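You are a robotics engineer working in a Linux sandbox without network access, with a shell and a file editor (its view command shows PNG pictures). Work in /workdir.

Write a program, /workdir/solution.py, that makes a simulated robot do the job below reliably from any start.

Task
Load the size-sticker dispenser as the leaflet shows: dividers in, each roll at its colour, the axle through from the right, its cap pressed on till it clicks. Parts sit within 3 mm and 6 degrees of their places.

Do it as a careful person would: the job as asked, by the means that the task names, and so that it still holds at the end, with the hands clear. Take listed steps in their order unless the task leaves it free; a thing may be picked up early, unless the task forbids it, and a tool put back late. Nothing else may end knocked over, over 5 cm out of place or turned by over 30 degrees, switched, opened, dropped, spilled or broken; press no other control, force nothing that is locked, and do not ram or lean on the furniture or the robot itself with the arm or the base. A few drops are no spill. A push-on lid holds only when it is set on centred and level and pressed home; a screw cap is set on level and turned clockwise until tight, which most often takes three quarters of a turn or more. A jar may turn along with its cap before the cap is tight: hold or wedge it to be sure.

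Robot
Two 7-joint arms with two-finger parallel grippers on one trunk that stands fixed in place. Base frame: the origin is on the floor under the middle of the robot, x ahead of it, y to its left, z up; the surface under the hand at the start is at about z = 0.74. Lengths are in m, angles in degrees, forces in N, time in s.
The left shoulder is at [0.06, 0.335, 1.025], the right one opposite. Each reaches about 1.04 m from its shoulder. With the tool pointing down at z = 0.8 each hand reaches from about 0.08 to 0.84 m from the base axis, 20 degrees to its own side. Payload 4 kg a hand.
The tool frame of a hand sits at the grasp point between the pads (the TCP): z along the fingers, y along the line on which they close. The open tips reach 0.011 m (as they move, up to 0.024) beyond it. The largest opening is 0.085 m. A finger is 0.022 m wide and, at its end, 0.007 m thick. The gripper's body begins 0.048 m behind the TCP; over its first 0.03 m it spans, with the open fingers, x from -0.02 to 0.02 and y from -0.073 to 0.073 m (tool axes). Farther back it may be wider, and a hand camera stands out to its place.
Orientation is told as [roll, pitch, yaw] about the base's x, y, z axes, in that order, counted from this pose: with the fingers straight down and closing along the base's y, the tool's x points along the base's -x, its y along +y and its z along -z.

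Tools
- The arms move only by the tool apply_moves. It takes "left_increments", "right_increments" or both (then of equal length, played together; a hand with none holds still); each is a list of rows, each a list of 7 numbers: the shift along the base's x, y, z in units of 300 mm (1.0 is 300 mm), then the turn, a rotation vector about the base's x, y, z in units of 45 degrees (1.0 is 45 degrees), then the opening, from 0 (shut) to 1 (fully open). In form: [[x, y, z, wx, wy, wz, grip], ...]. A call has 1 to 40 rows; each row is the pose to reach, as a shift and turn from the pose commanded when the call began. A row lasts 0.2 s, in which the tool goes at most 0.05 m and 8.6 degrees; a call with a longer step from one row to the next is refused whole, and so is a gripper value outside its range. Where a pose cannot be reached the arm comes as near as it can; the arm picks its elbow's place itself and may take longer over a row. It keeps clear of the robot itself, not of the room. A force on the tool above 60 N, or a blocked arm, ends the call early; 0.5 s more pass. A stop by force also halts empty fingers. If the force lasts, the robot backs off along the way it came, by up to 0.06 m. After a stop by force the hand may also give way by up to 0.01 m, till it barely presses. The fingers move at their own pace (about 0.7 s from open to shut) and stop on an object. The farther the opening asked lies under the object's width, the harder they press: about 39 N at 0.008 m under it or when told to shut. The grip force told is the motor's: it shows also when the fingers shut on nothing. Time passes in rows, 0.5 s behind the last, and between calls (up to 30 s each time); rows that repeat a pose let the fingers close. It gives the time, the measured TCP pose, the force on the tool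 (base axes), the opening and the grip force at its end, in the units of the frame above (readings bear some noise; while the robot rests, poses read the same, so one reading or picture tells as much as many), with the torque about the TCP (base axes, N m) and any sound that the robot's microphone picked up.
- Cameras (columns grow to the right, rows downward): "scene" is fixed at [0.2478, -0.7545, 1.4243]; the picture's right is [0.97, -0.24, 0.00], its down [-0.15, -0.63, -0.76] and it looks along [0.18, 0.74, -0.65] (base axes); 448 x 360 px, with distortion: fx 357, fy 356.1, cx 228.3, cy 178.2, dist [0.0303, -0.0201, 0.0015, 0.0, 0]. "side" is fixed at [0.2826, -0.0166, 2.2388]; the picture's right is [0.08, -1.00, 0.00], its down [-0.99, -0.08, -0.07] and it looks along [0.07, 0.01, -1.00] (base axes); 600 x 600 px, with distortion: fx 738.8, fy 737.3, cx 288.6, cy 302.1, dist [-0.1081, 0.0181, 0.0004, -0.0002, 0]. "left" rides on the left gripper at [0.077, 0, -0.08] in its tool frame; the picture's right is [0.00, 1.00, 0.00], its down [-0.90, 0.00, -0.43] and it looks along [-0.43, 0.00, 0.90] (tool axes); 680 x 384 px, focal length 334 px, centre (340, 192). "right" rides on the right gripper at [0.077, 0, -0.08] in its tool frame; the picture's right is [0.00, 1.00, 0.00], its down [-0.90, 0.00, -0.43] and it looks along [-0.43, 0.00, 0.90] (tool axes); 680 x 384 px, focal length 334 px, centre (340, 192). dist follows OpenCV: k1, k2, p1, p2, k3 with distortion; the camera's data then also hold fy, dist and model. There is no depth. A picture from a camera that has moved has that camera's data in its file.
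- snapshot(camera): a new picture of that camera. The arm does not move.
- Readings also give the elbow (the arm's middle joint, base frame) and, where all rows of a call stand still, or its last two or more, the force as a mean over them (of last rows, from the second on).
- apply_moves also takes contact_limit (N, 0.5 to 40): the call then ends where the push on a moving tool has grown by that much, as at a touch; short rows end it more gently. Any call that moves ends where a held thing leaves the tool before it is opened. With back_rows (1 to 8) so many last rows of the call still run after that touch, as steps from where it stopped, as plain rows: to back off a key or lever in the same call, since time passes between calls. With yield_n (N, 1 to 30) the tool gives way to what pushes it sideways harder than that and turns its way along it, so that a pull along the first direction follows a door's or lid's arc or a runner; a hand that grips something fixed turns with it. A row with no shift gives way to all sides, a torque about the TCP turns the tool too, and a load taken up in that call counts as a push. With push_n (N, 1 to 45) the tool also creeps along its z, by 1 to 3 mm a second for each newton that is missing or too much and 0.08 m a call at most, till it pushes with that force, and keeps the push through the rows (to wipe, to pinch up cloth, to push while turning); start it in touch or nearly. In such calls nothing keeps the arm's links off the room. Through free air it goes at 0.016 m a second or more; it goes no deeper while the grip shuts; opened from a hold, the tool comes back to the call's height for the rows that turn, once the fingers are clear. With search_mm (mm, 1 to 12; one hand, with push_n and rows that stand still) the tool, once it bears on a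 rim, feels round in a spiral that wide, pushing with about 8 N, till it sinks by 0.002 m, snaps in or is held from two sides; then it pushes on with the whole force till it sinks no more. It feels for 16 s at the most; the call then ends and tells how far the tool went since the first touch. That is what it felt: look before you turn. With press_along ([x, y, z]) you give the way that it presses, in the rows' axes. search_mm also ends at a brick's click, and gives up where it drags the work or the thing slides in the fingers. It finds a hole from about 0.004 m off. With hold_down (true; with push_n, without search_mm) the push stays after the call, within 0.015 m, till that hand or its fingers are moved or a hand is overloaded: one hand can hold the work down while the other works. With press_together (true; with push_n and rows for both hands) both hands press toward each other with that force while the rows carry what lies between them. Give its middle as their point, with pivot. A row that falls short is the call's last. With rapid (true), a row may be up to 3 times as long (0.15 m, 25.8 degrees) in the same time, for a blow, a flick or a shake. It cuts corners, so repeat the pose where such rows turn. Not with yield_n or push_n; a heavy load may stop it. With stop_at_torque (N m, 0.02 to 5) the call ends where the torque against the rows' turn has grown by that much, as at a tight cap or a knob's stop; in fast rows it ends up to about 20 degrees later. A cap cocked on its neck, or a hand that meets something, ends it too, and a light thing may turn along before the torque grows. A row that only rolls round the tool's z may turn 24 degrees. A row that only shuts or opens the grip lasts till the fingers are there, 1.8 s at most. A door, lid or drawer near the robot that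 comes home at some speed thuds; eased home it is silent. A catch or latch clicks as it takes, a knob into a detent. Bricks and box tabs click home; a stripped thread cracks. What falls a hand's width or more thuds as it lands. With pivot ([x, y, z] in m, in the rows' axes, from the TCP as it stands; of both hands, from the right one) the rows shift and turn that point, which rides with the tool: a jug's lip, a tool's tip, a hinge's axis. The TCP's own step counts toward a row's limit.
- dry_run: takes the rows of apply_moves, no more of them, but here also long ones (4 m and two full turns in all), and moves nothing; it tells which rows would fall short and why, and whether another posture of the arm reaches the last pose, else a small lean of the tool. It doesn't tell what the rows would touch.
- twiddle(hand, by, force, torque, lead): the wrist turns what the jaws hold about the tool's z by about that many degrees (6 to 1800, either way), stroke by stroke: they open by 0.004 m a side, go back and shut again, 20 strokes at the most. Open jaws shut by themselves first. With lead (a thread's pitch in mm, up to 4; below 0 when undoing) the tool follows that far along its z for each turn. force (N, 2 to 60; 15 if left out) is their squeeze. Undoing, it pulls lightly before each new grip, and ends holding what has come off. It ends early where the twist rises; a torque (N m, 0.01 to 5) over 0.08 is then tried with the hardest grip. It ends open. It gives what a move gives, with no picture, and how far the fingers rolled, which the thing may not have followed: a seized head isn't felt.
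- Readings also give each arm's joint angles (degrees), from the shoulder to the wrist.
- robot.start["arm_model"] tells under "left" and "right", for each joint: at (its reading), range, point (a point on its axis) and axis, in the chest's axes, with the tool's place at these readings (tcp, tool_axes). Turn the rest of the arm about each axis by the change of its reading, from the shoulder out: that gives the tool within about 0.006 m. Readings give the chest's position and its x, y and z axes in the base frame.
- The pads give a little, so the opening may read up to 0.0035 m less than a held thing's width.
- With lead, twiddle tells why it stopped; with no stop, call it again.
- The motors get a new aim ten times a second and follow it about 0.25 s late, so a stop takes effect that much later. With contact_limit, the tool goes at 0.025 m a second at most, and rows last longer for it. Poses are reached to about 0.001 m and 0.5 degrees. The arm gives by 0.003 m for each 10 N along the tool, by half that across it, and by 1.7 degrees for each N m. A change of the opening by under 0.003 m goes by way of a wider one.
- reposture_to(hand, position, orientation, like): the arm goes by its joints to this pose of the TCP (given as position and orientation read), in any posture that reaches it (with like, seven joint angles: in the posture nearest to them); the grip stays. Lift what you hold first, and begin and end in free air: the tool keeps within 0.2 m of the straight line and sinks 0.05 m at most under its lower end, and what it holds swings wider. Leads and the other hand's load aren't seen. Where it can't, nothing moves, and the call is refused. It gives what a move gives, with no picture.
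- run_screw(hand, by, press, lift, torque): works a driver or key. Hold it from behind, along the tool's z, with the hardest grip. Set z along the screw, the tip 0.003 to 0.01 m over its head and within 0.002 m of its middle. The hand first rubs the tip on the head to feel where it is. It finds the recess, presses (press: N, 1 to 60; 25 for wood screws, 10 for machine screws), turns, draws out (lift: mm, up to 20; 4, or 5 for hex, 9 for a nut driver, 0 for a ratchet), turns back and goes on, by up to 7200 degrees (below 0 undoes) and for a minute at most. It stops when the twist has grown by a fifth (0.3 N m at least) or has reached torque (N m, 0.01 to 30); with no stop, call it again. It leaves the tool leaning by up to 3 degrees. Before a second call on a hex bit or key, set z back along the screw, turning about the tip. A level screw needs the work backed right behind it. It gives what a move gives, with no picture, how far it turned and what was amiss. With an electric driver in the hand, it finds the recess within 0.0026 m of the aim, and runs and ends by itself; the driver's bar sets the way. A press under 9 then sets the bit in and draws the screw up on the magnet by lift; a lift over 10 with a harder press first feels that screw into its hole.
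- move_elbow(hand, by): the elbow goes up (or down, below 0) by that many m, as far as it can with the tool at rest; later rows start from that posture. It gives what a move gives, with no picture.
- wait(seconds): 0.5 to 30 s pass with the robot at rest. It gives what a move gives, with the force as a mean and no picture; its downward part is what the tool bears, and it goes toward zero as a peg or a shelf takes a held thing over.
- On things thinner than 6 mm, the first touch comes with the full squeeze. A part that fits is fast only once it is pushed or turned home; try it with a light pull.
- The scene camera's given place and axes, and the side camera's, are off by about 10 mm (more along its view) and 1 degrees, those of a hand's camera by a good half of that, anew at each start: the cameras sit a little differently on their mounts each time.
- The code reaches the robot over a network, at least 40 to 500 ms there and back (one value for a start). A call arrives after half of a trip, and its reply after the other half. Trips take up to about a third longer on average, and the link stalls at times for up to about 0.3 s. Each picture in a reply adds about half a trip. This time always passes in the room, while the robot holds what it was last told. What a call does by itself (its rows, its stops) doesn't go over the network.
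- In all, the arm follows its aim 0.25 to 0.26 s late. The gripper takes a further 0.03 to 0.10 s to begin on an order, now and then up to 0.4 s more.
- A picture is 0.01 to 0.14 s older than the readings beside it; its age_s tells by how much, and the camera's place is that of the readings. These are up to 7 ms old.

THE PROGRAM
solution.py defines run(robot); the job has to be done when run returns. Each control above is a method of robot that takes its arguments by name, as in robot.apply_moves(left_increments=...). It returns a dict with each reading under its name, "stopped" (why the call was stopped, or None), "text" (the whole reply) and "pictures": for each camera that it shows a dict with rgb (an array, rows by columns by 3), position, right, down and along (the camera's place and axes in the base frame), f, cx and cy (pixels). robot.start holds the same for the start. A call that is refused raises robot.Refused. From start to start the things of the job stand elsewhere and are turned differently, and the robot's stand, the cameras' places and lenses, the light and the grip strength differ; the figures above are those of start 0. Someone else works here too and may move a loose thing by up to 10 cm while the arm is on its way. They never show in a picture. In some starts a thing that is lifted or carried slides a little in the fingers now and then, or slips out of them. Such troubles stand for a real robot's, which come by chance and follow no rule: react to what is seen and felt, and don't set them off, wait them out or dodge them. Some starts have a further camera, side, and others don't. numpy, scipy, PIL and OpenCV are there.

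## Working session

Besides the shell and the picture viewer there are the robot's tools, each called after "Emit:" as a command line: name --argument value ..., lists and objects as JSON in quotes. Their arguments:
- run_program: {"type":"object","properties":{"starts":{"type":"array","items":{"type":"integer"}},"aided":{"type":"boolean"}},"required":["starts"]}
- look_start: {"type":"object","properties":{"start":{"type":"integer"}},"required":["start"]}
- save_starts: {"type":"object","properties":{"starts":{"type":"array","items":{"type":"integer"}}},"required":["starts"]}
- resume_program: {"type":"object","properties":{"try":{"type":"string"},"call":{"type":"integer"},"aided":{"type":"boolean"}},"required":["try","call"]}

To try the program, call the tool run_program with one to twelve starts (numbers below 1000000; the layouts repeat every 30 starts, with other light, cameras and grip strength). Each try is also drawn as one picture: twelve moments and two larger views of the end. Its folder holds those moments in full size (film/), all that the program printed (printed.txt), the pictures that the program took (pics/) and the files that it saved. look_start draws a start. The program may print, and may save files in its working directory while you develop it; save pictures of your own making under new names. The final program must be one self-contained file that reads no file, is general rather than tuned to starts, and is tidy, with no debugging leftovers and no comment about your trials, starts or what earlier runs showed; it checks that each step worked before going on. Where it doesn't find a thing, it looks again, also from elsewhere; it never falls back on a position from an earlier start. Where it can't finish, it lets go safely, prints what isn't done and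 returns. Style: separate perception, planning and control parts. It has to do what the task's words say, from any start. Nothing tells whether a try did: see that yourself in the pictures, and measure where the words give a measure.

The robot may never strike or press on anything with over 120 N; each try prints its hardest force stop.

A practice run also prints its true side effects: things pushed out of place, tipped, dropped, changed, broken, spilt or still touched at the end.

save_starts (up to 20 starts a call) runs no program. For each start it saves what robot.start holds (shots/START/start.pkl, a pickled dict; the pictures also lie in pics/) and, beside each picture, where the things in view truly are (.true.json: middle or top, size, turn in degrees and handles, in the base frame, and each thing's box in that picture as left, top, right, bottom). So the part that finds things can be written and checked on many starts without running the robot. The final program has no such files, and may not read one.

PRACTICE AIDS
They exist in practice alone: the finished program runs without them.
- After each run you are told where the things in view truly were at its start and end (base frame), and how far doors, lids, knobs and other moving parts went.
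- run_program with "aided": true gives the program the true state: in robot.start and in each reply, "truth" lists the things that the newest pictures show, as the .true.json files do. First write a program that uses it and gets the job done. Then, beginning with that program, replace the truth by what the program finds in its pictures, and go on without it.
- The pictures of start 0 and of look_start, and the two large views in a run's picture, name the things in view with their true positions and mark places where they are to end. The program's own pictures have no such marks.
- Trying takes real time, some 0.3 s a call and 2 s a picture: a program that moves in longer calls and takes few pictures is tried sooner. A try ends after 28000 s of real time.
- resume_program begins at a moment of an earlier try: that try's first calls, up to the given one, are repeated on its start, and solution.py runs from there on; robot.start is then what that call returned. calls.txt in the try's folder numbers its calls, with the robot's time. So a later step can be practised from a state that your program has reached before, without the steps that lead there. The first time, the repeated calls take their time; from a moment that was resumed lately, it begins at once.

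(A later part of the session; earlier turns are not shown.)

```bash
cd /workdir && ls -la . dev dev/p runs | head -100 && cat dev/p/00_head.py dev/p/10_geometry.py
```

```text
.:
total 60
drwxr-xr-x  8 agent agent  4096 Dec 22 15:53 .
drwxr-xr-x 22 root  root   4096 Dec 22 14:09 ..
drwxr-xr-x  3 agent agent  4096 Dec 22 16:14 dev
drwxr-xr-x  2 agent agent  4096 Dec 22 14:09 pics
drwxr-xr-x 28 agent agent  4096 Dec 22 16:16 runs
drwxr-xr-x 32 agent agent  4096 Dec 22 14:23 shots
-rw-r--r--  1 agent agent 25430 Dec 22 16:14 solution.py
drwxr-xr-x  3 agent agent  4096 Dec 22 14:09 start0
drwxr-xr-x  2 agent agent  4096 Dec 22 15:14 tmp

dev:
total 92
drwxr-xr-x 3 agent agent 4096 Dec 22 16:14 .
drwxr-xr-x 8 agent agent 4096 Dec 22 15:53 ..
-rw-r--r-- 1 agent agent 3299 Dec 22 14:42 aided1.py
-rw-r--r-- 1 agent agent 2512 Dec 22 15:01 aided2.py
-rw-r--r-- 1 agent agent 5593 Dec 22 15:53 aided3.py
-rw-r--r-- 1 agent agent 1669 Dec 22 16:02 anlog.py
-rw-r--r-- 1 agent agent 1102 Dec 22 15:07 ax1.py
-rw-r--r-- 1 agent agent 1075 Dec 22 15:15 ax2.py
-rw-r--r-- 1 agent agent 1607 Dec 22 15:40 ax3.py
-rw-r--r-- 1 agent agent  894 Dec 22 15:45 ax4.py
-rw-r--r-- 1 agent agent 3515 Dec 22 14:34 base.py
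-rw-r--r-- 1 agent agent 1403 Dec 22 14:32 cal1.py
-rw-r--r-- 1 agent agent 2319 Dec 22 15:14 cal2.py
-rw-r--r-- 1 agent agent 6624 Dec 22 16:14 collect.py
-rw-r--r-- 1 agent agent 5095 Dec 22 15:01 ctl.py
-rw-r--r-- 1 agent agent 1021 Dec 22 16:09 g1.py
-rw-r--r-- 1 agent agent 3268 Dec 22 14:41 geo.py
-rw-r--r-- 1 agent agent  757 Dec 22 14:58 noise.py
drwxr-xr-x 2 agent agent 4096 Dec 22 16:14 p
-rw-r--r-- 1 agent agent  788 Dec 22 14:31 view.py

dev/p:
total 32
drwxr-xr-x 2 agent agent 4096 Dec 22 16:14 .
drwxr-xr-x 3 agent agent 4096 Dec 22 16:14 ..
-rw-r--r-- 1 agent agent  501 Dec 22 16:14 00_head.py
-rw-r--r-- 1 agent agent 7392 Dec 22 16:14 10_geometry.py
-rw-r--r-- 1 agent agent 3890 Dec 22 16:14 30_planning.py
-rw-r--r-- 1 agent agent 7023 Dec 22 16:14 40_control.py

runs:
total 112
drwxr-xr-x 28 agent agent 4096 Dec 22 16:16 .
drwxr-xr-x  8 agent agent 4096 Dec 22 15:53 ..
drwxr-xr-x  4 agent agent 4096 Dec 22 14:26 003_start5
drwxr-xr-x  4 agent agent 4096 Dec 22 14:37 004_start5
drwxr-xr-x  4 agent agent 4096 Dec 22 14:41 005_start5
drwxr-xr-x  4 agent agent 4096 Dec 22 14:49 006_start5
drwxr-xr-x  4 agent agent 4096 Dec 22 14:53 007_start5
drwxr-xr-x  4 agent agent 4096 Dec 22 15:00 008_start7
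drwxr-xr-x  4 agent agent 4096 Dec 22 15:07 009_start5
drwxr-xr-x  4 agent agent 4096 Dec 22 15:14 010_start5
drwxr-xr-x  4 agent agent 4096 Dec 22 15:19 011_start5
drwxr-xr-x  4 agent agent 4096 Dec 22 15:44 012_start5
drwxr-xr-x  4 agent agent 4096 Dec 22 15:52 013_start5
drwxr-xr-x  4 agent agent 4096 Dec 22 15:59 014_start10
drwxr-xr-x  4 agent agent 4096 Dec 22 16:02 014_start31
drwxr-xr-x  4 agent agent 4096 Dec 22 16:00 014_start36
drwxr-xr-x  4 agent agent 4096 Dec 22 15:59 014_start42
drwxr-xr-x  4 agent agent 4096 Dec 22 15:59 014_start44
drwxr-xr-x  4 agent agent 4096 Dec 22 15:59 014_start60
drwxr-xr-x  4 agent agent 4096 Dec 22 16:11 015_start5
drwxr-xr-x  4 agent agent 4096 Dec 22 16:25 016_start104
drwxr-xr-x  4 agent agent 4096 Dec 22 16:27 016_start115
drwxr-xr-x  4 agent agent 4096 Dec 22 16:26 016_start202
drwxr-xr-x  4 agent agent 4096 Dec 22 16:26 016_start309
drwxr-xr-x  4 agent agent 4096 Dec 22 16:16 016_start61
drwxr-xr-x  4 agent agent 4096 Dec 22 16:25 016_start66
drwxr-xr-x  4 agent agent 4096 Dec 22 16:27 016_start72
drwxr-xr-x  4 agent agent 4096 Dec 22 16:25 016_start90
"""Loads the size-sticker dispenser: dividers, rolls, axle, cap.

The file has five parts: geometry and the shapes of the kit, perception, planning,
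control, and the job that ties them together. Lengths are in m, angles in degrees,
and poses are 4 x 4 matrices in the base frame unless they are said to be in another.
"""
import itertools
import re
from dataclasses import dataclass

import cv2
import numpy as np
from scipy.optimize import least_squares
from scipy.spatial.transform import Rotation

# ----------------------------------------------------------------------------------------
# Geometry
# ----------------------------------------------------------------------------------------

MM = 0.001
X, Y, Z = np.eye(3)
TOOL_DOWN = np.diag([-1.0, 1.0, -1.0])


def unit(vectors):
    vectors = np.asarray(vectors, float)
    return vectors / np.maximum(np.linalg.norm(vectors, axis=-1, keepdims=True), 1e-12)


def turn(vector):
    """Rotation matrix of a rotation vector in degrees."""
    return Rotation.from_rotvec(np.radians(vector)).as_matrix()


def turn_vector(rotation):
    return np.degrees(Rotation.from_matrix(rotation).as_rotvec())


def angle(a, b):
    return np.degrees(np.arccos(np.clip(unit(a) @ unit(b), -1, 1)))


def shortest_turn(a, b):
    """Rotation vector that takes direction a to direction b."""
    return unit(np.cross(a, b)) * angle(a, b)


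def frame(position=(0, 0, 0), rotation=np.eye(3)):
    pose = np.eye(4)
    pose[:3, :3], pose[:3, 3] = rotation, position
    return pose


def shifted(pose, shift):
    return frame(pose[:3, 3] + shift, pose[:3, :3])


def place(pose, points):
    return np.asarray(points) @ pose[:3, :3].T + pose[:3, 3]


def distance(a, b):
    return np.linalg.norm(a[:3, 3] - b[:3, 3])


def attitude(yaw, lean=(0, 0, 0)):
    """Axes of a tool that points down, is turned by yaw and then leaned."""
    return turn(lean) @ turn(yaw * Z) @ TOOL_DOWN


def yaw_and_lean(rotation):
    lean = shortest_turn(-Z, rotation[:, 2])
    closing = turn(-lean) @ rotation[:, 1]
    return np.degrees(np.arctan2(-closing[0], closing[1])), lean


def upright(axis):
    """Axes with y along the given axis and z as near to up as can be."""
    y = unit(axis)
    x = unit(np.cross(y, Z)) if abs(y[2]) < 0.9999 else X
    return np.column_stack([x, y, np.cross(x, y)])


class Prism:
    """A convex outline in x and z (counter-clockwise, mm), drawn out along y."""

    def __init__(self, outline, y_from, y_to, smooth=False):
        outline = np.array(outline, float) * MM
        self.smooth = smooth
        self.rings = [np.insert(outline, 1, y * MM, axis=1) for y in (y_from, y_to)]
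        self.corners = np.vstack(self.rings)
        self.middle = self.corners.mean(axis=0)
        sides = np.roll(self.rings[0], -1, axis=0) - self.rings[0]
        self.normals = np.vstack([unit(np.cross(Y, sides)), -Y, Y])
        self.offsets = (self.corners @ self.normals.T).max(axis=0)

    @classmethod
    def cylinder(cls, radius, y_from, y_to, sides=32):
        around = np.arange(sides) * 2 * np.pi / sides
        return cls(radius * np.c_[np.cos(around), np.sin(around)], y_from, y_to, smooth=True)

    @classmethod
    def box(cls, xs, ys, zs):
        return cls([(xs[0], zs[0]), (xs[1], zs[0]), (xs[1], zs[1]), (xs[0], zs[1])], *ys)

    def edges(self):
        """Each edge as its two ends and the normals of the two faces that meet there."""
        count = len(self.rings[0])
        for i in range(count):
            yield self.rings[0][i], self.rings[1][i], self.normals[i], self.normals[(i - 1) % count]
            for ring, end in zip(self.rings, (-Y, Y)):
                yield ring[i], ring[(i + 1) % count], self.normals[i], end


class Shape:
    """A rigid thing made of prisms, with points spread along all its edges."""

    def __init__(self, *prisms, spacing=8 * MM):
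        self.prisms = prisms
        self.corners = np.vstack([prism.corners for prism in prisms])
        rows = []
        for prism in prisms:
            for start, end, first, second in prism.edges():
                count = int(np.ceil(np.linalg.norm(end - start) / spacing))
                for share in (np.arange(count) + 0.5) / count:
                    rows.append((start + share * (end - start), (end - start) / count,
                                 first, second, prism.middle))
        self.points, self.spans, self.first_face, self.second_face, self.middles = (
            np.array(column) for column in zip(*rows))


# ----------------------------------------------------------------------------------------
# The kit and the hand
#
# Each part's frame has y along the axle's line and z up when the part is in its place.
# The dispenser's frame lies in the middle of that line, with the labels towards -x.
# ----------------------------------------------------------------------------------------

DIVIDER = Shape(Prism([(-38, -30), (38, -30), (38, 14), (16, 48), (-16, 48), (-38, 14)], -2, 2))
ROLL = Shape(Prism.cylinder(28, -12.5, 12.5))
CAP = Shape(Prism.cylinder(11, -10, 10, sides=20), spacing=5 * MM)      # its bore opens to -y
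KNOB = Prism.cylinder(11, -20, 0, sides=20)
AXLE = Shape(KNOB, Prism.cylinder(4, 0, 210, sides=12), spacing=12 * MM)
END_PLATE = [(-42, -30), (42, -30), (42, 2), (16, 22), (-16, 22), (-42, 2)]
DISPENSER = Shape(
    Prism.box((-68, 50), (-104, 104), (-38, -30)),
    Prism(END_PLATE, -98, -94),
    Prism(END_PLATE, 94, 98),
    Prism([(12, -30), (42, -30), (42, -10), (30, -10), (12, -28)], -94, 94),
    Prism([(-42, -30), (-12, -30), (-12, -28), (-30, -10), (-42, -10)], -94, 94))
RACK_SLOT = Shape(Prism.box((-26, 26), (-39, 39), (-30, -10)))          # in its divider's frame
AXLE_RESTS = Shape(Prism.box((-11, 11), (20, 190), (-18, 0)))           # in the axle's frame

AXLE_HEIGHT = 38 * MM                   # of the axle's line over the board
AXLE_LENGTH = 210 * MM                  # from the knob to the tip
HALF_SPAN = 98 * MM                     # from the dispenser's middle to an end plate's outside
SLOTS = np.arange(-2, 3) * 32 * MM
BAYS = np.arange(2.5, -3, -1) * 32 * MM
LABELS = np.array([(-55 * MM, y, -30.2 * MM) for y in BAYS])
LABEL_SIZE = np.array([20, 28]) * MM

FULL_OPENING = 85 * MM
WRIST_LENGTH = 0.31
SHOULDERS = {"left": np.array([0.06, 0.335, 1.025]), "right": np.array([0.06, -0.335, 1.025])}
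CAMERA_PLACE = np.array([0.077, 0, -0.08])                              # in the tool's frame


def finger_reach(opening):
    """How far the finger tips stand out beyond the TCP."""
    return np.sqrt(0.05715 ** 2 - (opening / 2 - 0.0055) ** 2) - 0.0330


def hand_points(opening):
    """Points all over the fingers, the gripper, its camera and the wrist, in the tool's frame."""
    half, tip = opening / 2 / MM, finger_reach(opening) / MM
    boxes = [((-20, 20), (-42, 42), (-100, -48)), ((-37, 37), (-37, 37), (-220, -100)),
             ((63, 97), (-16, 16), (-113, -83)), ((-55, -30), (-25, 25), (-119, -84)),
             ((35, 80), (-50, 50), (-167, -137)), ((-45, 45), (-45, 45), (-350, -220))]
    for side in (-1, 1):
        for width, inner, outer, heights in ((11, half, half + 7, (tip - 6, tip)),
                                             (11, half, half + 12, (tip - 42, tip - 6)),
                                             (14, half, half + 31, (tip - 55, tip - 42)),
                                             (19, 0, 63 + half / 4, (-90, tip - 60))):
            boxes.append(((-width, width), (side * inner, side * outer), heights))
    points = []
    for box in boxes:
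        spacing = 4 if box[2][1] > -40 else 10
        axes = [np.linspace(a, b, int(abs(b - a) / spacing) + 2) for a, b in box]
        grid = np.stack(np.meshgrid(*axes, indexing="ij"), axis=-1)
        shell = np.ones(grid.shape[:3], bool)
        shell[1:-1, 1:-1, 1:-1] = False
        points.append(grid[shell])
    return np.vstack(points) * MM
```

```bash
cd /workdir && cat dev/p/30_planning.py dev/p/40_control.py && cat dev/collect.py
```

```text
# ----------------------------------------------------------------------------------------
# Planning
# ----------------------------------------------------------------------------------------

def wrist_offset(side, tool):
    """From the shoulder to the wrist."""
    return tool[:3, 3] - WRIST_LENGTH * tool[:3, 2] - SHOULDERS[side]


def neutral_yaw(side, tool):
    """The tool's yaw at which the last joint is in the middle of its range."""
    x, y, _ = wrist_offset(side, tool)
    return 180 + np.degrees(np.arctan2(y, x))


def look_pose(target, eye, yaw):
    """Tool pose that puts the hand's camera at eye, with target clear of the fingers."""
    axes = attitude(yaw)
    axes = turn(shortest_turn(axes @ (-0.32, 0, 0.95), target - eye)) @ axes
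    return frame(eye - axes @ CAMERA_PLACE, axes)


class Terrain:
    """Height of everything that stands on the table, on a grid."""

    CELL = 1.5 * MM
    CORNER = np.array([0.0, -1.1])
    SIZE = (700, 1400)

    def __init__(self, floor, things):
        self.heights = np.full(self.SIZE, floor, np.float32)
        for shape, pose in things:
            for prism in shape.prisms:
                self.add(prism, pose)

    def cells(self, points):
        index = np.round((points[..., :2] - self.CORNER) / self.CELL).astype(int)
        return np.clip(index, 0, np.array(self.SIZE) - 1)

    def add(self, prism, pose):
        cells = self.cells(place(pose, prism.corners))
        window = tuple(slice(a, b + 1) for a, b in zip(cells.min(axis=0), cells.max(axis=0)))
        spots = np.moveaxis(np.mgrid[window], 0, -1) * self.CELL + self.CORNER
        normals = prism.normals @ pose[:3, :3].T
        rise = np.where(abs(normals[:, 2]) < 1e-6, 1e-6, normals[:, 2])
        levels = (prism.offsets + normals @ pose[:3, 3] - spots @ normals[:, :2].T) / rise
        top, bottom = levels[..., rise > 0].min(axis=-1), levels[..., rise < 0].max(axis=-1)
        self.heights[window] = np.maximum(self.heights[window], np.where(top >= bottom, top, 0))

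    def widened(self, margin):
        size = 2 * int(round(margin / self.CELL)) + 1
        wider = Terrain(0, [])
        kernel = cv2.getStructuringElement(cv2.MORPH_ELLIPSE, (size, size))
        wider.heights = cv2.dilate(self.heights, kernel)
        return wider

    def clearance(self, points):
        """Least height of the points over the terrain; below 0 where they would touch it."""
        cells = self.cells(points)
        return float((points[:, 2] - self.heights[cells[:, 0], cells[:, 1]]).min())


def route(terrain, points, start, end, clearance):
    """Tool poses from over start to over end, no higher than the points need to pass."""
    (yaw, lean), (end_yaw, end_lean) = (yaw_and_lean(pose[:3, :3]) for pose in (start, end))
    end_yaw += 360 * np.round((yaw - end_yaw) / 360)
    turned = abs(end_yaw - yaw) + np.linalg.norm(end_lean - lean)
    count = int(max(distance(start, end) / (10 * MM), turned / 4)) + 2
    terrain = terrain.widened(10 * MM)
    poses, heights = [], []
    for share in np.linspace(0, 1, count):
        pose = frame(start[:3, 3] + share * (end[:3, 3] - start[:3, 3]),
                     attitude(yaw + share * (end_yaw - yaw), lean + share * (end_lean - lean)))
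        poses.append(pose)
        heights.append(pose[2, 3] + clearance - terrain.clearance(place(pose, points)))
    heights[0], heights[-1] = max(heights[0], start[2, 3]), max(heights[-1], end[2, 3])
    heights = np.minimum(np.maximum.accumulate(heights), np.maximum.accumulate(heights[::-1])[::-1])
    corners = [(0, heights[0])]
    for i in range(1, count):
        if heights[i] > corners[-1][1] + MM:
            corners += [(i - 1, corners[-1][1]), (i - 1, min(heights[i] + 15 * MM, heights.max()))]
    corners.append((count - 1, corners[-1][1]))
    return [shifted(poses[i], (height - poses[i][2, 3]) * Z) for i, height in corners]


# ----------------------------------------------------------------------------------------
# Control
# ----------------------------------------------------------------------------------------

TRAVEL, CARRY, NEAR, CREEP = 45 * MM, 22 * MM, 5 * MM, 0.8 * MM         # length of a row


class Setback(Exception):
    """A step did not go as planned; the job looks again and may try once more."""


class Dropped(Setback):
    """The held part has left the fingers."""


class Robot:
    """The robot's controls, its two hands and its newest readings."""

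    def __init__(self, controls):
        self.controls = controls
        self.readings = controls.start
        self.sounds = []
        self.left, self.right = Hand(self, "left"), Hand(self, "right")
        self.hands = (self.right, self.left)

    def play(self, rows, **options):
        """Plays rows of tool poses, given for each hand that is to move."""
        for hand, poses in rows.items():
            options[hand.side + "_increments"] = hand.increments(poses)
        self.readings = self.controls.apply_moves(**options)
        self.sounds += re.findall(r"\w+", str(self.readings.get("heard", "")))
        for hand, poses in rows.items():
            hand.aim = poses[-1]
        return self.readings["stopped"]


class Hand:
    """One arm with its gripper.

    Rows count from the pose last commanded, which the robot does not tell, so the hand
    keeps its own estimate of it (aim) and refines that with each reading in free air.
    """

    def __init__(self, robot, side):
        self.robot, self.side = robot, side
        self.aim = self.pose
        self.opening = FULL_OPENING
        self.held_width = None
        self.doubt = 1.0            # variance of the aim's position, mm^2
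        self.scatter = 0.5          # variance of the tool about its aim, mm^2

    def reading(self, name):
        return np.array(self.robot.readings[f"{self.side}_{name}"])

    @property
    def pose(self):
        turned = Rotation.from_euler("xyz", self.reading("orientation"), degrees=True)
        return frame(self.reading("position"), turned.as_matrix() @ TOOL_DOWN)

    def interpolate(self, stops, turn_step=8.0):
        """Rows from the aim through stops, each a pose and the row length on the way to it."""
        position = self.aim[:3, 3]
        yaw, lean = yaw_and_lean(self.aim[:3, :3])
        roll = self.reading("joint angles")[6] * (1 if self.side == "right" else -1)
        yaw += 360 * np.round((neutral_yaw(self.side, self.aim) + roll - yaw) / 360)
        rows = []
        for pose, step in stops:
            new_yaw, new_lean = yaw_and_lean(pose[:3, :3])
            new_yaw += 360 * np.round((neutral_yaw(self.side, pose) - new_yaw) / 360)
            turned = abs(new_yaw - yaw) + np.linalg.norm(new_lean - lean)
            count = int(max(np.linalg.norm(pose[:3, 3] - position) / step, turned / turn_step)) + 1
            for share in np.arange(1, count + 1) / count:
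                axes = attitude(yaw + share * (new_yaw - yaw), lean + share * (new_lean - lean))
                rows.append(frame(position + share * (pose[:3, 3] - position), axes))
            position, yaw, lean = pose[:3, 3], new_yaw, new_lean
        return rows

    def increments(self, poses):
        """Rows as the robot takes them; a turn may grow beyond half a revolution."""
        rows, last = [], np.zeros(3)
        for pose in poses:
            vector = turn_vector(pose[:3, :3] @ self.aim[:3, :3].T)
            last = min(vector, vector - 360 * unit(vector), key=lambda v: np.linalg.norm(v - last))
            shift = (pose[:3, 3] - self.aim[:3, 3]) / 0.3
            rows.append([float(v) for v in (*shift, *last / 45, self.opening / FULL_OPENING)])
        return rows

    def can_reach(self, poses):
        rows = self.interpolate([(pose, 0.3) for pose in poses], turn_step=40)
        try:
            reply = self.robot.controls.dry_run(**{self.side + "_increments": self.increments(rows)})
        except self.robot.controls.Refused:
            return False
        return "fall short" not in reply["text"]

    def move(self, *stops, touch=None):
        """Goes through the stops. With touch (N) it ends at a contact and then returns True."""
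        rows = self.interpolate(stops)
        options = {"contact_limit": touch} if touch else {}
        while rows:
            start = self.aim
            batch = list(itertools.takewhile(
                lambda row: np.linalg.norm(turn_vector(row[:3, :3] @ start[:3, :3].T)) < 165,
                rows[:40]))
            rows = rows[len(batch):]
            stopped = self.robot.play({self: batch}, **options)
            self.update_aim([start] + batch, stopped, free=not touch)
            self.check_hold(stopped)
            if stopped and touch:
                return True
            if stopped:
                raise Setback(f"the {self.side} arm was stopped: {stopped}")
        return False

    def update_aim(self, path, stopped, free):
        measured = self.pose
        if stopped and "row's line" in stopped:
            row = min(int(re.search(r"row (\d+)", stopped).group(1)), len(path) - 1)
            start = path[row - 1][:3, 3]
            way = unit(path[row][:3, 3] - start)
            self.aim = frame(start + way * (way @ (measured[:3, 3] - start)), path[row][:3, :3])
            self.doubt += 0.1
        elif stopped or not self.is_at(self.aim):
            self.aim, self.doubt = measured, 1.0
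        else:
            steps = [distance(a, b) / MM for a, b in zip(path, path[1:])]
            for step in steps:
                if step > 0.1:
                    self.scatter = 0.55 * self.scatter + 0.45 * min(1.2, 0.04 + 0.04 * step)
            if free and sum(steps) > 2:
                self.doubt += 0.0005 * sum(steps)
                gain = self.doubt / (self.doubt + self.scatter + 0.03)
                position = (1 - gain) * self.aim[:3, 3] + gain * measured[:3, 3]
                self.aim, self.doubt = frame(position, measured[:3, :3]), self.doubt * (1 - gain)

    def is_at(self, pose):
        turned = np.linalg.norm(turn_vector(self.pose[:3, :3] @ pose[:3, :3].T))
        return distance(self.pose, pose) < 5 * MM and turned < 1.5

    def check_hold(self, stopped=None):
        if self.held_width is None:
            return
        if "left the tool" in (stopped or "") or self.reading("grip_width") < 0.6 * self.held_width:
            self.held_width = None
            self.set_opening(30 * MM)
            raise Dropped("the part left the fingers")

    def set_opening(self, opening):
        self.opening, self.held_width = min(opening, FULL_OPENING), None
        self.robot.play({self: [self.aim]})

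    def grip(self, width):
        """Shuts the fingers and tells whether they hold something of that width."""
        self.set_opening(0.0)
        if abs(self.reading("grip_width") - width) > 1.5 * MM + 0.03 * width:
            return False
        self.held_width = width
        return True


import pickle
np.set_printoptions(precision=4,suppress=True,linewidth=200)
def run(controls):
    rb=Robot(controls); R,L=rb.right,rb.left; data=[]; log=[]
    try: job(controls,rb,R,L,data,log)
    finally: pickle.dump((data,log),open('data.pkl','wb'))
def job(controls,rb,R,L,data,log):
    T=lambda: rb.readings['truth']
    def where(name,p=None):
        c=[t for t in T() if name in t['name']]
        if not c: return p
        return np.array(min(c,key=lambda t:0 if p is None else np.linalg.norm(np.array(t['centre'])-p))['centre'])
    B=where('orange sticker')-[0.1,0.2,0.028]; K=frame(B+[0.05,0,0.038])
    rng=np.random.default_rng(int(abs(R.aim[0,3])*1e6))
    park={'left':frame([0.33,0.47,1.05],attitude(180)),'right':frame([0.33,-0.55,1.05],attitude(180))}
    def shot(a,tag):
        o=controls.snapshot(camera=a.side); data.append(dict(tag=tag,side=a.side,pic=o['pictures'][a.side],truth=o.get('truth'),tool=a.pose,width=float(a.reading('grip_width')),B=B))
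    def look(a,tag,target,off,yaw=180):
        P=look_pose(target,target+np.array(off),yaw); a.move((P,TRAVEL),(P,TRAVEL)); shot(a,tag)
        if not a.is_at(P): print('short',tag,off,a.pose[:3,3]-P[:3,3])
    def rise(a):
        if a.aim[2,3]<B[2]+0.13: a.move((shifted(a.aim,(B[2]+0.14-a.aim[2,3])*Z),TRAVEL))
    cur=[R]
    def reach(a,p): return np.hypot(*(p-SHOULDERS[a.side])[:2])
    def use(ps,force=None):
        a=force or min((R,L),key=lambda a:max(reach(a,p) for p in ps)-(0.05 if a is cur[0] else 0))
        rise(cur[0])
        if a is not cur[0]:
            cur[0].move((shifted(cur[0].aim,0.06*Z),TRAVEL),(park[cur[0].side],TRAVEL)); cur[0]=a
        a.opening=FULL_OPENING
        return a
    L.move((park['left'],TRAVEL))
    look(R,'first',np.array([0.43,-0.15,0.75]),[0.03,0,0.38])
    LB=B+[-0.005,0,0.008]
    for a in (R,L):
        use([],a); s=1 if a is L else -1
        for off,yaw in [((0,0,0.22),180),((-0.08,0,0.2),180),((0,0.11*s,0.19),180),((-0.02,-0.08*s,0.22),180),((0,0.08,0.21),270),((0,-0.08,0.21),90)]:
            look(a,'cal',LB,off,yaw)
    for y in (0.32,0.17,0,-0.17,-0.32):
        p=B+[0.0,y,0]; a=use([p]); look(a,'survey',p,[0.0,0,0.34])
    parts={}
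    for k in range(5): parts['div%d'%k]=(DIVIDER,frame(B+[-0.06,0.2+0.04*k,0.03]))
    for c,y in dict(red=.27,yellow=-.34,green=-.2,blue=.34,purple=-.27,orange=.2).items(): parts[c]=(ROLL,frame(B+[0.1,y,0.028]))
    parts['axle']=(AXLE,frame(B+[-0.06,-0.35,0.018])); parts['cap']=(CAP,frame(B+[-0.1,0.06,0.011]))
    fixed=[(DISPENSER,K)]+[(RACK_SLOT,parts['div%d'%k][1]) for k in range(5)]+[(AXLE_RESTS,parts['axle'][1])]
    def inspect(a,tag,p):
        for off in [(0.03,0.06,0.21),(-0.06,0,0.21),(0.03,-0.06,0.21)]: look(a,tag,p,off)
    def do(name,tn,goal,yaw,centre,depth,width,opening,entry,drop):
        shape,P=parts[name]; a=use([P[:3,3],goal[:3,3]]) if name not in('axle','cap') else use([],R if name=='axle' else L)
        c=place(P,centre); inspect(a,'pre '+name,P[:3,3])
        t=where(tn,P[:3,3]+([0,0.095,0] if name=='axle' else [0,0,0.009] if tn=='divider' else 0))
        if np.linalg.norm(t-P[:3,3]-([0,0.095,0] if name=='axle' else [0,0,0.009] if tn=='divider' else 0))>0.003: print('MOVED',name,t-P[:3,3]); return
        if yaw is None: yaw=270 if a is R else 90
        G=frame(c+(finger_reach(width)-depth)*Z,attitude(yaw)); a.opening=opening
        a.move((shifted(G,(B[2]+0.14-G[2,3])*Z),TRAVEL),(shifted(G,0.006*Z),TRAVEL),(G,2*MM))
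        if not a.grip(width): print('NO GRIP',name,a.reading('grip_width')); a.set_opening(opening); return
        if name in('axle','cap'): shot(a,'grip '+name)
        inhand=np.linalg.inv(G)@P; E=goal@np.linalg.inv(inhand); del parts[name]
        pts=np.vstack([hand_points(width),place(inhand,shape.points)])
        hover=shifted(E,(entry+0.012)*Z) if entry else E
        way=route(Terrain(B[2],fixed+list(parts.values())),pts,G,hover,0.012)+[hover]
        t0=rb.readings['time_s']
        try:
            if drop:
                rows=a.interpolate([(w,CARRY) for w in way]); n=int(rng.integers(1,len(rows))); inc=a.increments(rows[:n+3][:40])
                for r in inc[min(n,37):]: r[6]=min(1,(width+0.02)/0.085)
                rb.readings=controls.apply_moves(**{a.side+'_increments':inc}); a.aim=a.pose; a.held_width=None; a.opening=min(0.085,width+0.02)
                raise Dropped('on purpose row %d of %d'%(n,len(rows)))
            a.move(*[(w,CARRY) for w in way])
            shot(a,'held '+name)
            if entry:
                lo=0.0085 if shape is ROLL else -0.002
                for dy in (0,0.0006,-0.0006):
                    e=shifted(E,dy*Y); a.move((shifted(e,(entry+0.008)*Z),CREEP))
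                    a.move((shifted(e,(entry-0.003)*Z),CREEP),(shifted(e,lo*Z),NEAR),touch=3)
                    h=a.pose[2,3]-E[2,3]; print(name,a.side,'height',round(h*1000,1))
                    if h<0.017: break
                    a.move((hover,NEAR))
                a.set_opening(width+0.01); parts[name]=(shape,goal); rise(a); a.opening=FULL_OPENING
                look(a,'post '+name,goal[:3,3],(-0.03,0,0.22))
            return a,E
        except Dropped as e:
            at=a.pose[:3,3]; rise(a); a.opening=FULL_OPENING
            rb.readings=controls.wait(seconds=1)
            c=[t for t in T() if tn in t['name']]
            if tn=='divider': c=[t for t in c if not any(np.linalg.norm(np.array(t['centre'])-q[1][:3,3]-[0,0,0.009])<0.004 for q in parts.values())]
            print('DROP',name,e,'at',at-B,'->',[(np.array(t['centre'])-B,t['tilt'],t['yaw']) for t in c])
            if c and c[0]['centre'][2]>0.7:
                p=np.array(c[0]['centre']); a=use([p]); inspect(a,'drop '+name,p); print('   later',where(tn,p)-p)
    dd=set(rng.choice(5,2,replace=False)); dr=set(rng.choice(6,3,replace=False))
    for k in range(5): do('div%d'%k,'divider',K@frame([0,SLOTS[k],0]),180,[0,0,0.048],0.032,0.004,0.022,0.021,k in dd and k>0)
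    for k,c in enumerate(['red','yellow','green','blue','purple','orange']): do(c,c+' st',K@frame([0,BAYS[k],0]),None,[0,0,0],0.018,0.056,0.077,0.076,k in dr)
    r=do('axle','axle',K@frame([0,-HALF_SPAN-AXLE_LENGTH-0.008,0]),270,[0,-0.012,0],0.014,0.0218,0.05,0,rng.random()<0.5)
    if r:
        a,E=r; print(a.move((shifted(E,0.016*Y),1*MM),(shifted(E,0.196*Y),NEAR),(shifted(E,0.222*Y),1.5*MM),touch=4),a.pose[:3,3]-E[:3,3]); a.set_opening(0.04)
    r=do('cap','end cap',K@frame([0,0.13,0]),270,[0,0.003,0],0.007,0.0218,0.046,0,rng.random()<0.6)
    if r: r[0].set_opening(0.04)
    for y in (0.2,0.05,-0.1,-0.25):
        p=B+[0.0,y,0]; a=use([p]); look(a,'final',p,[0.0,0,0.34])
```

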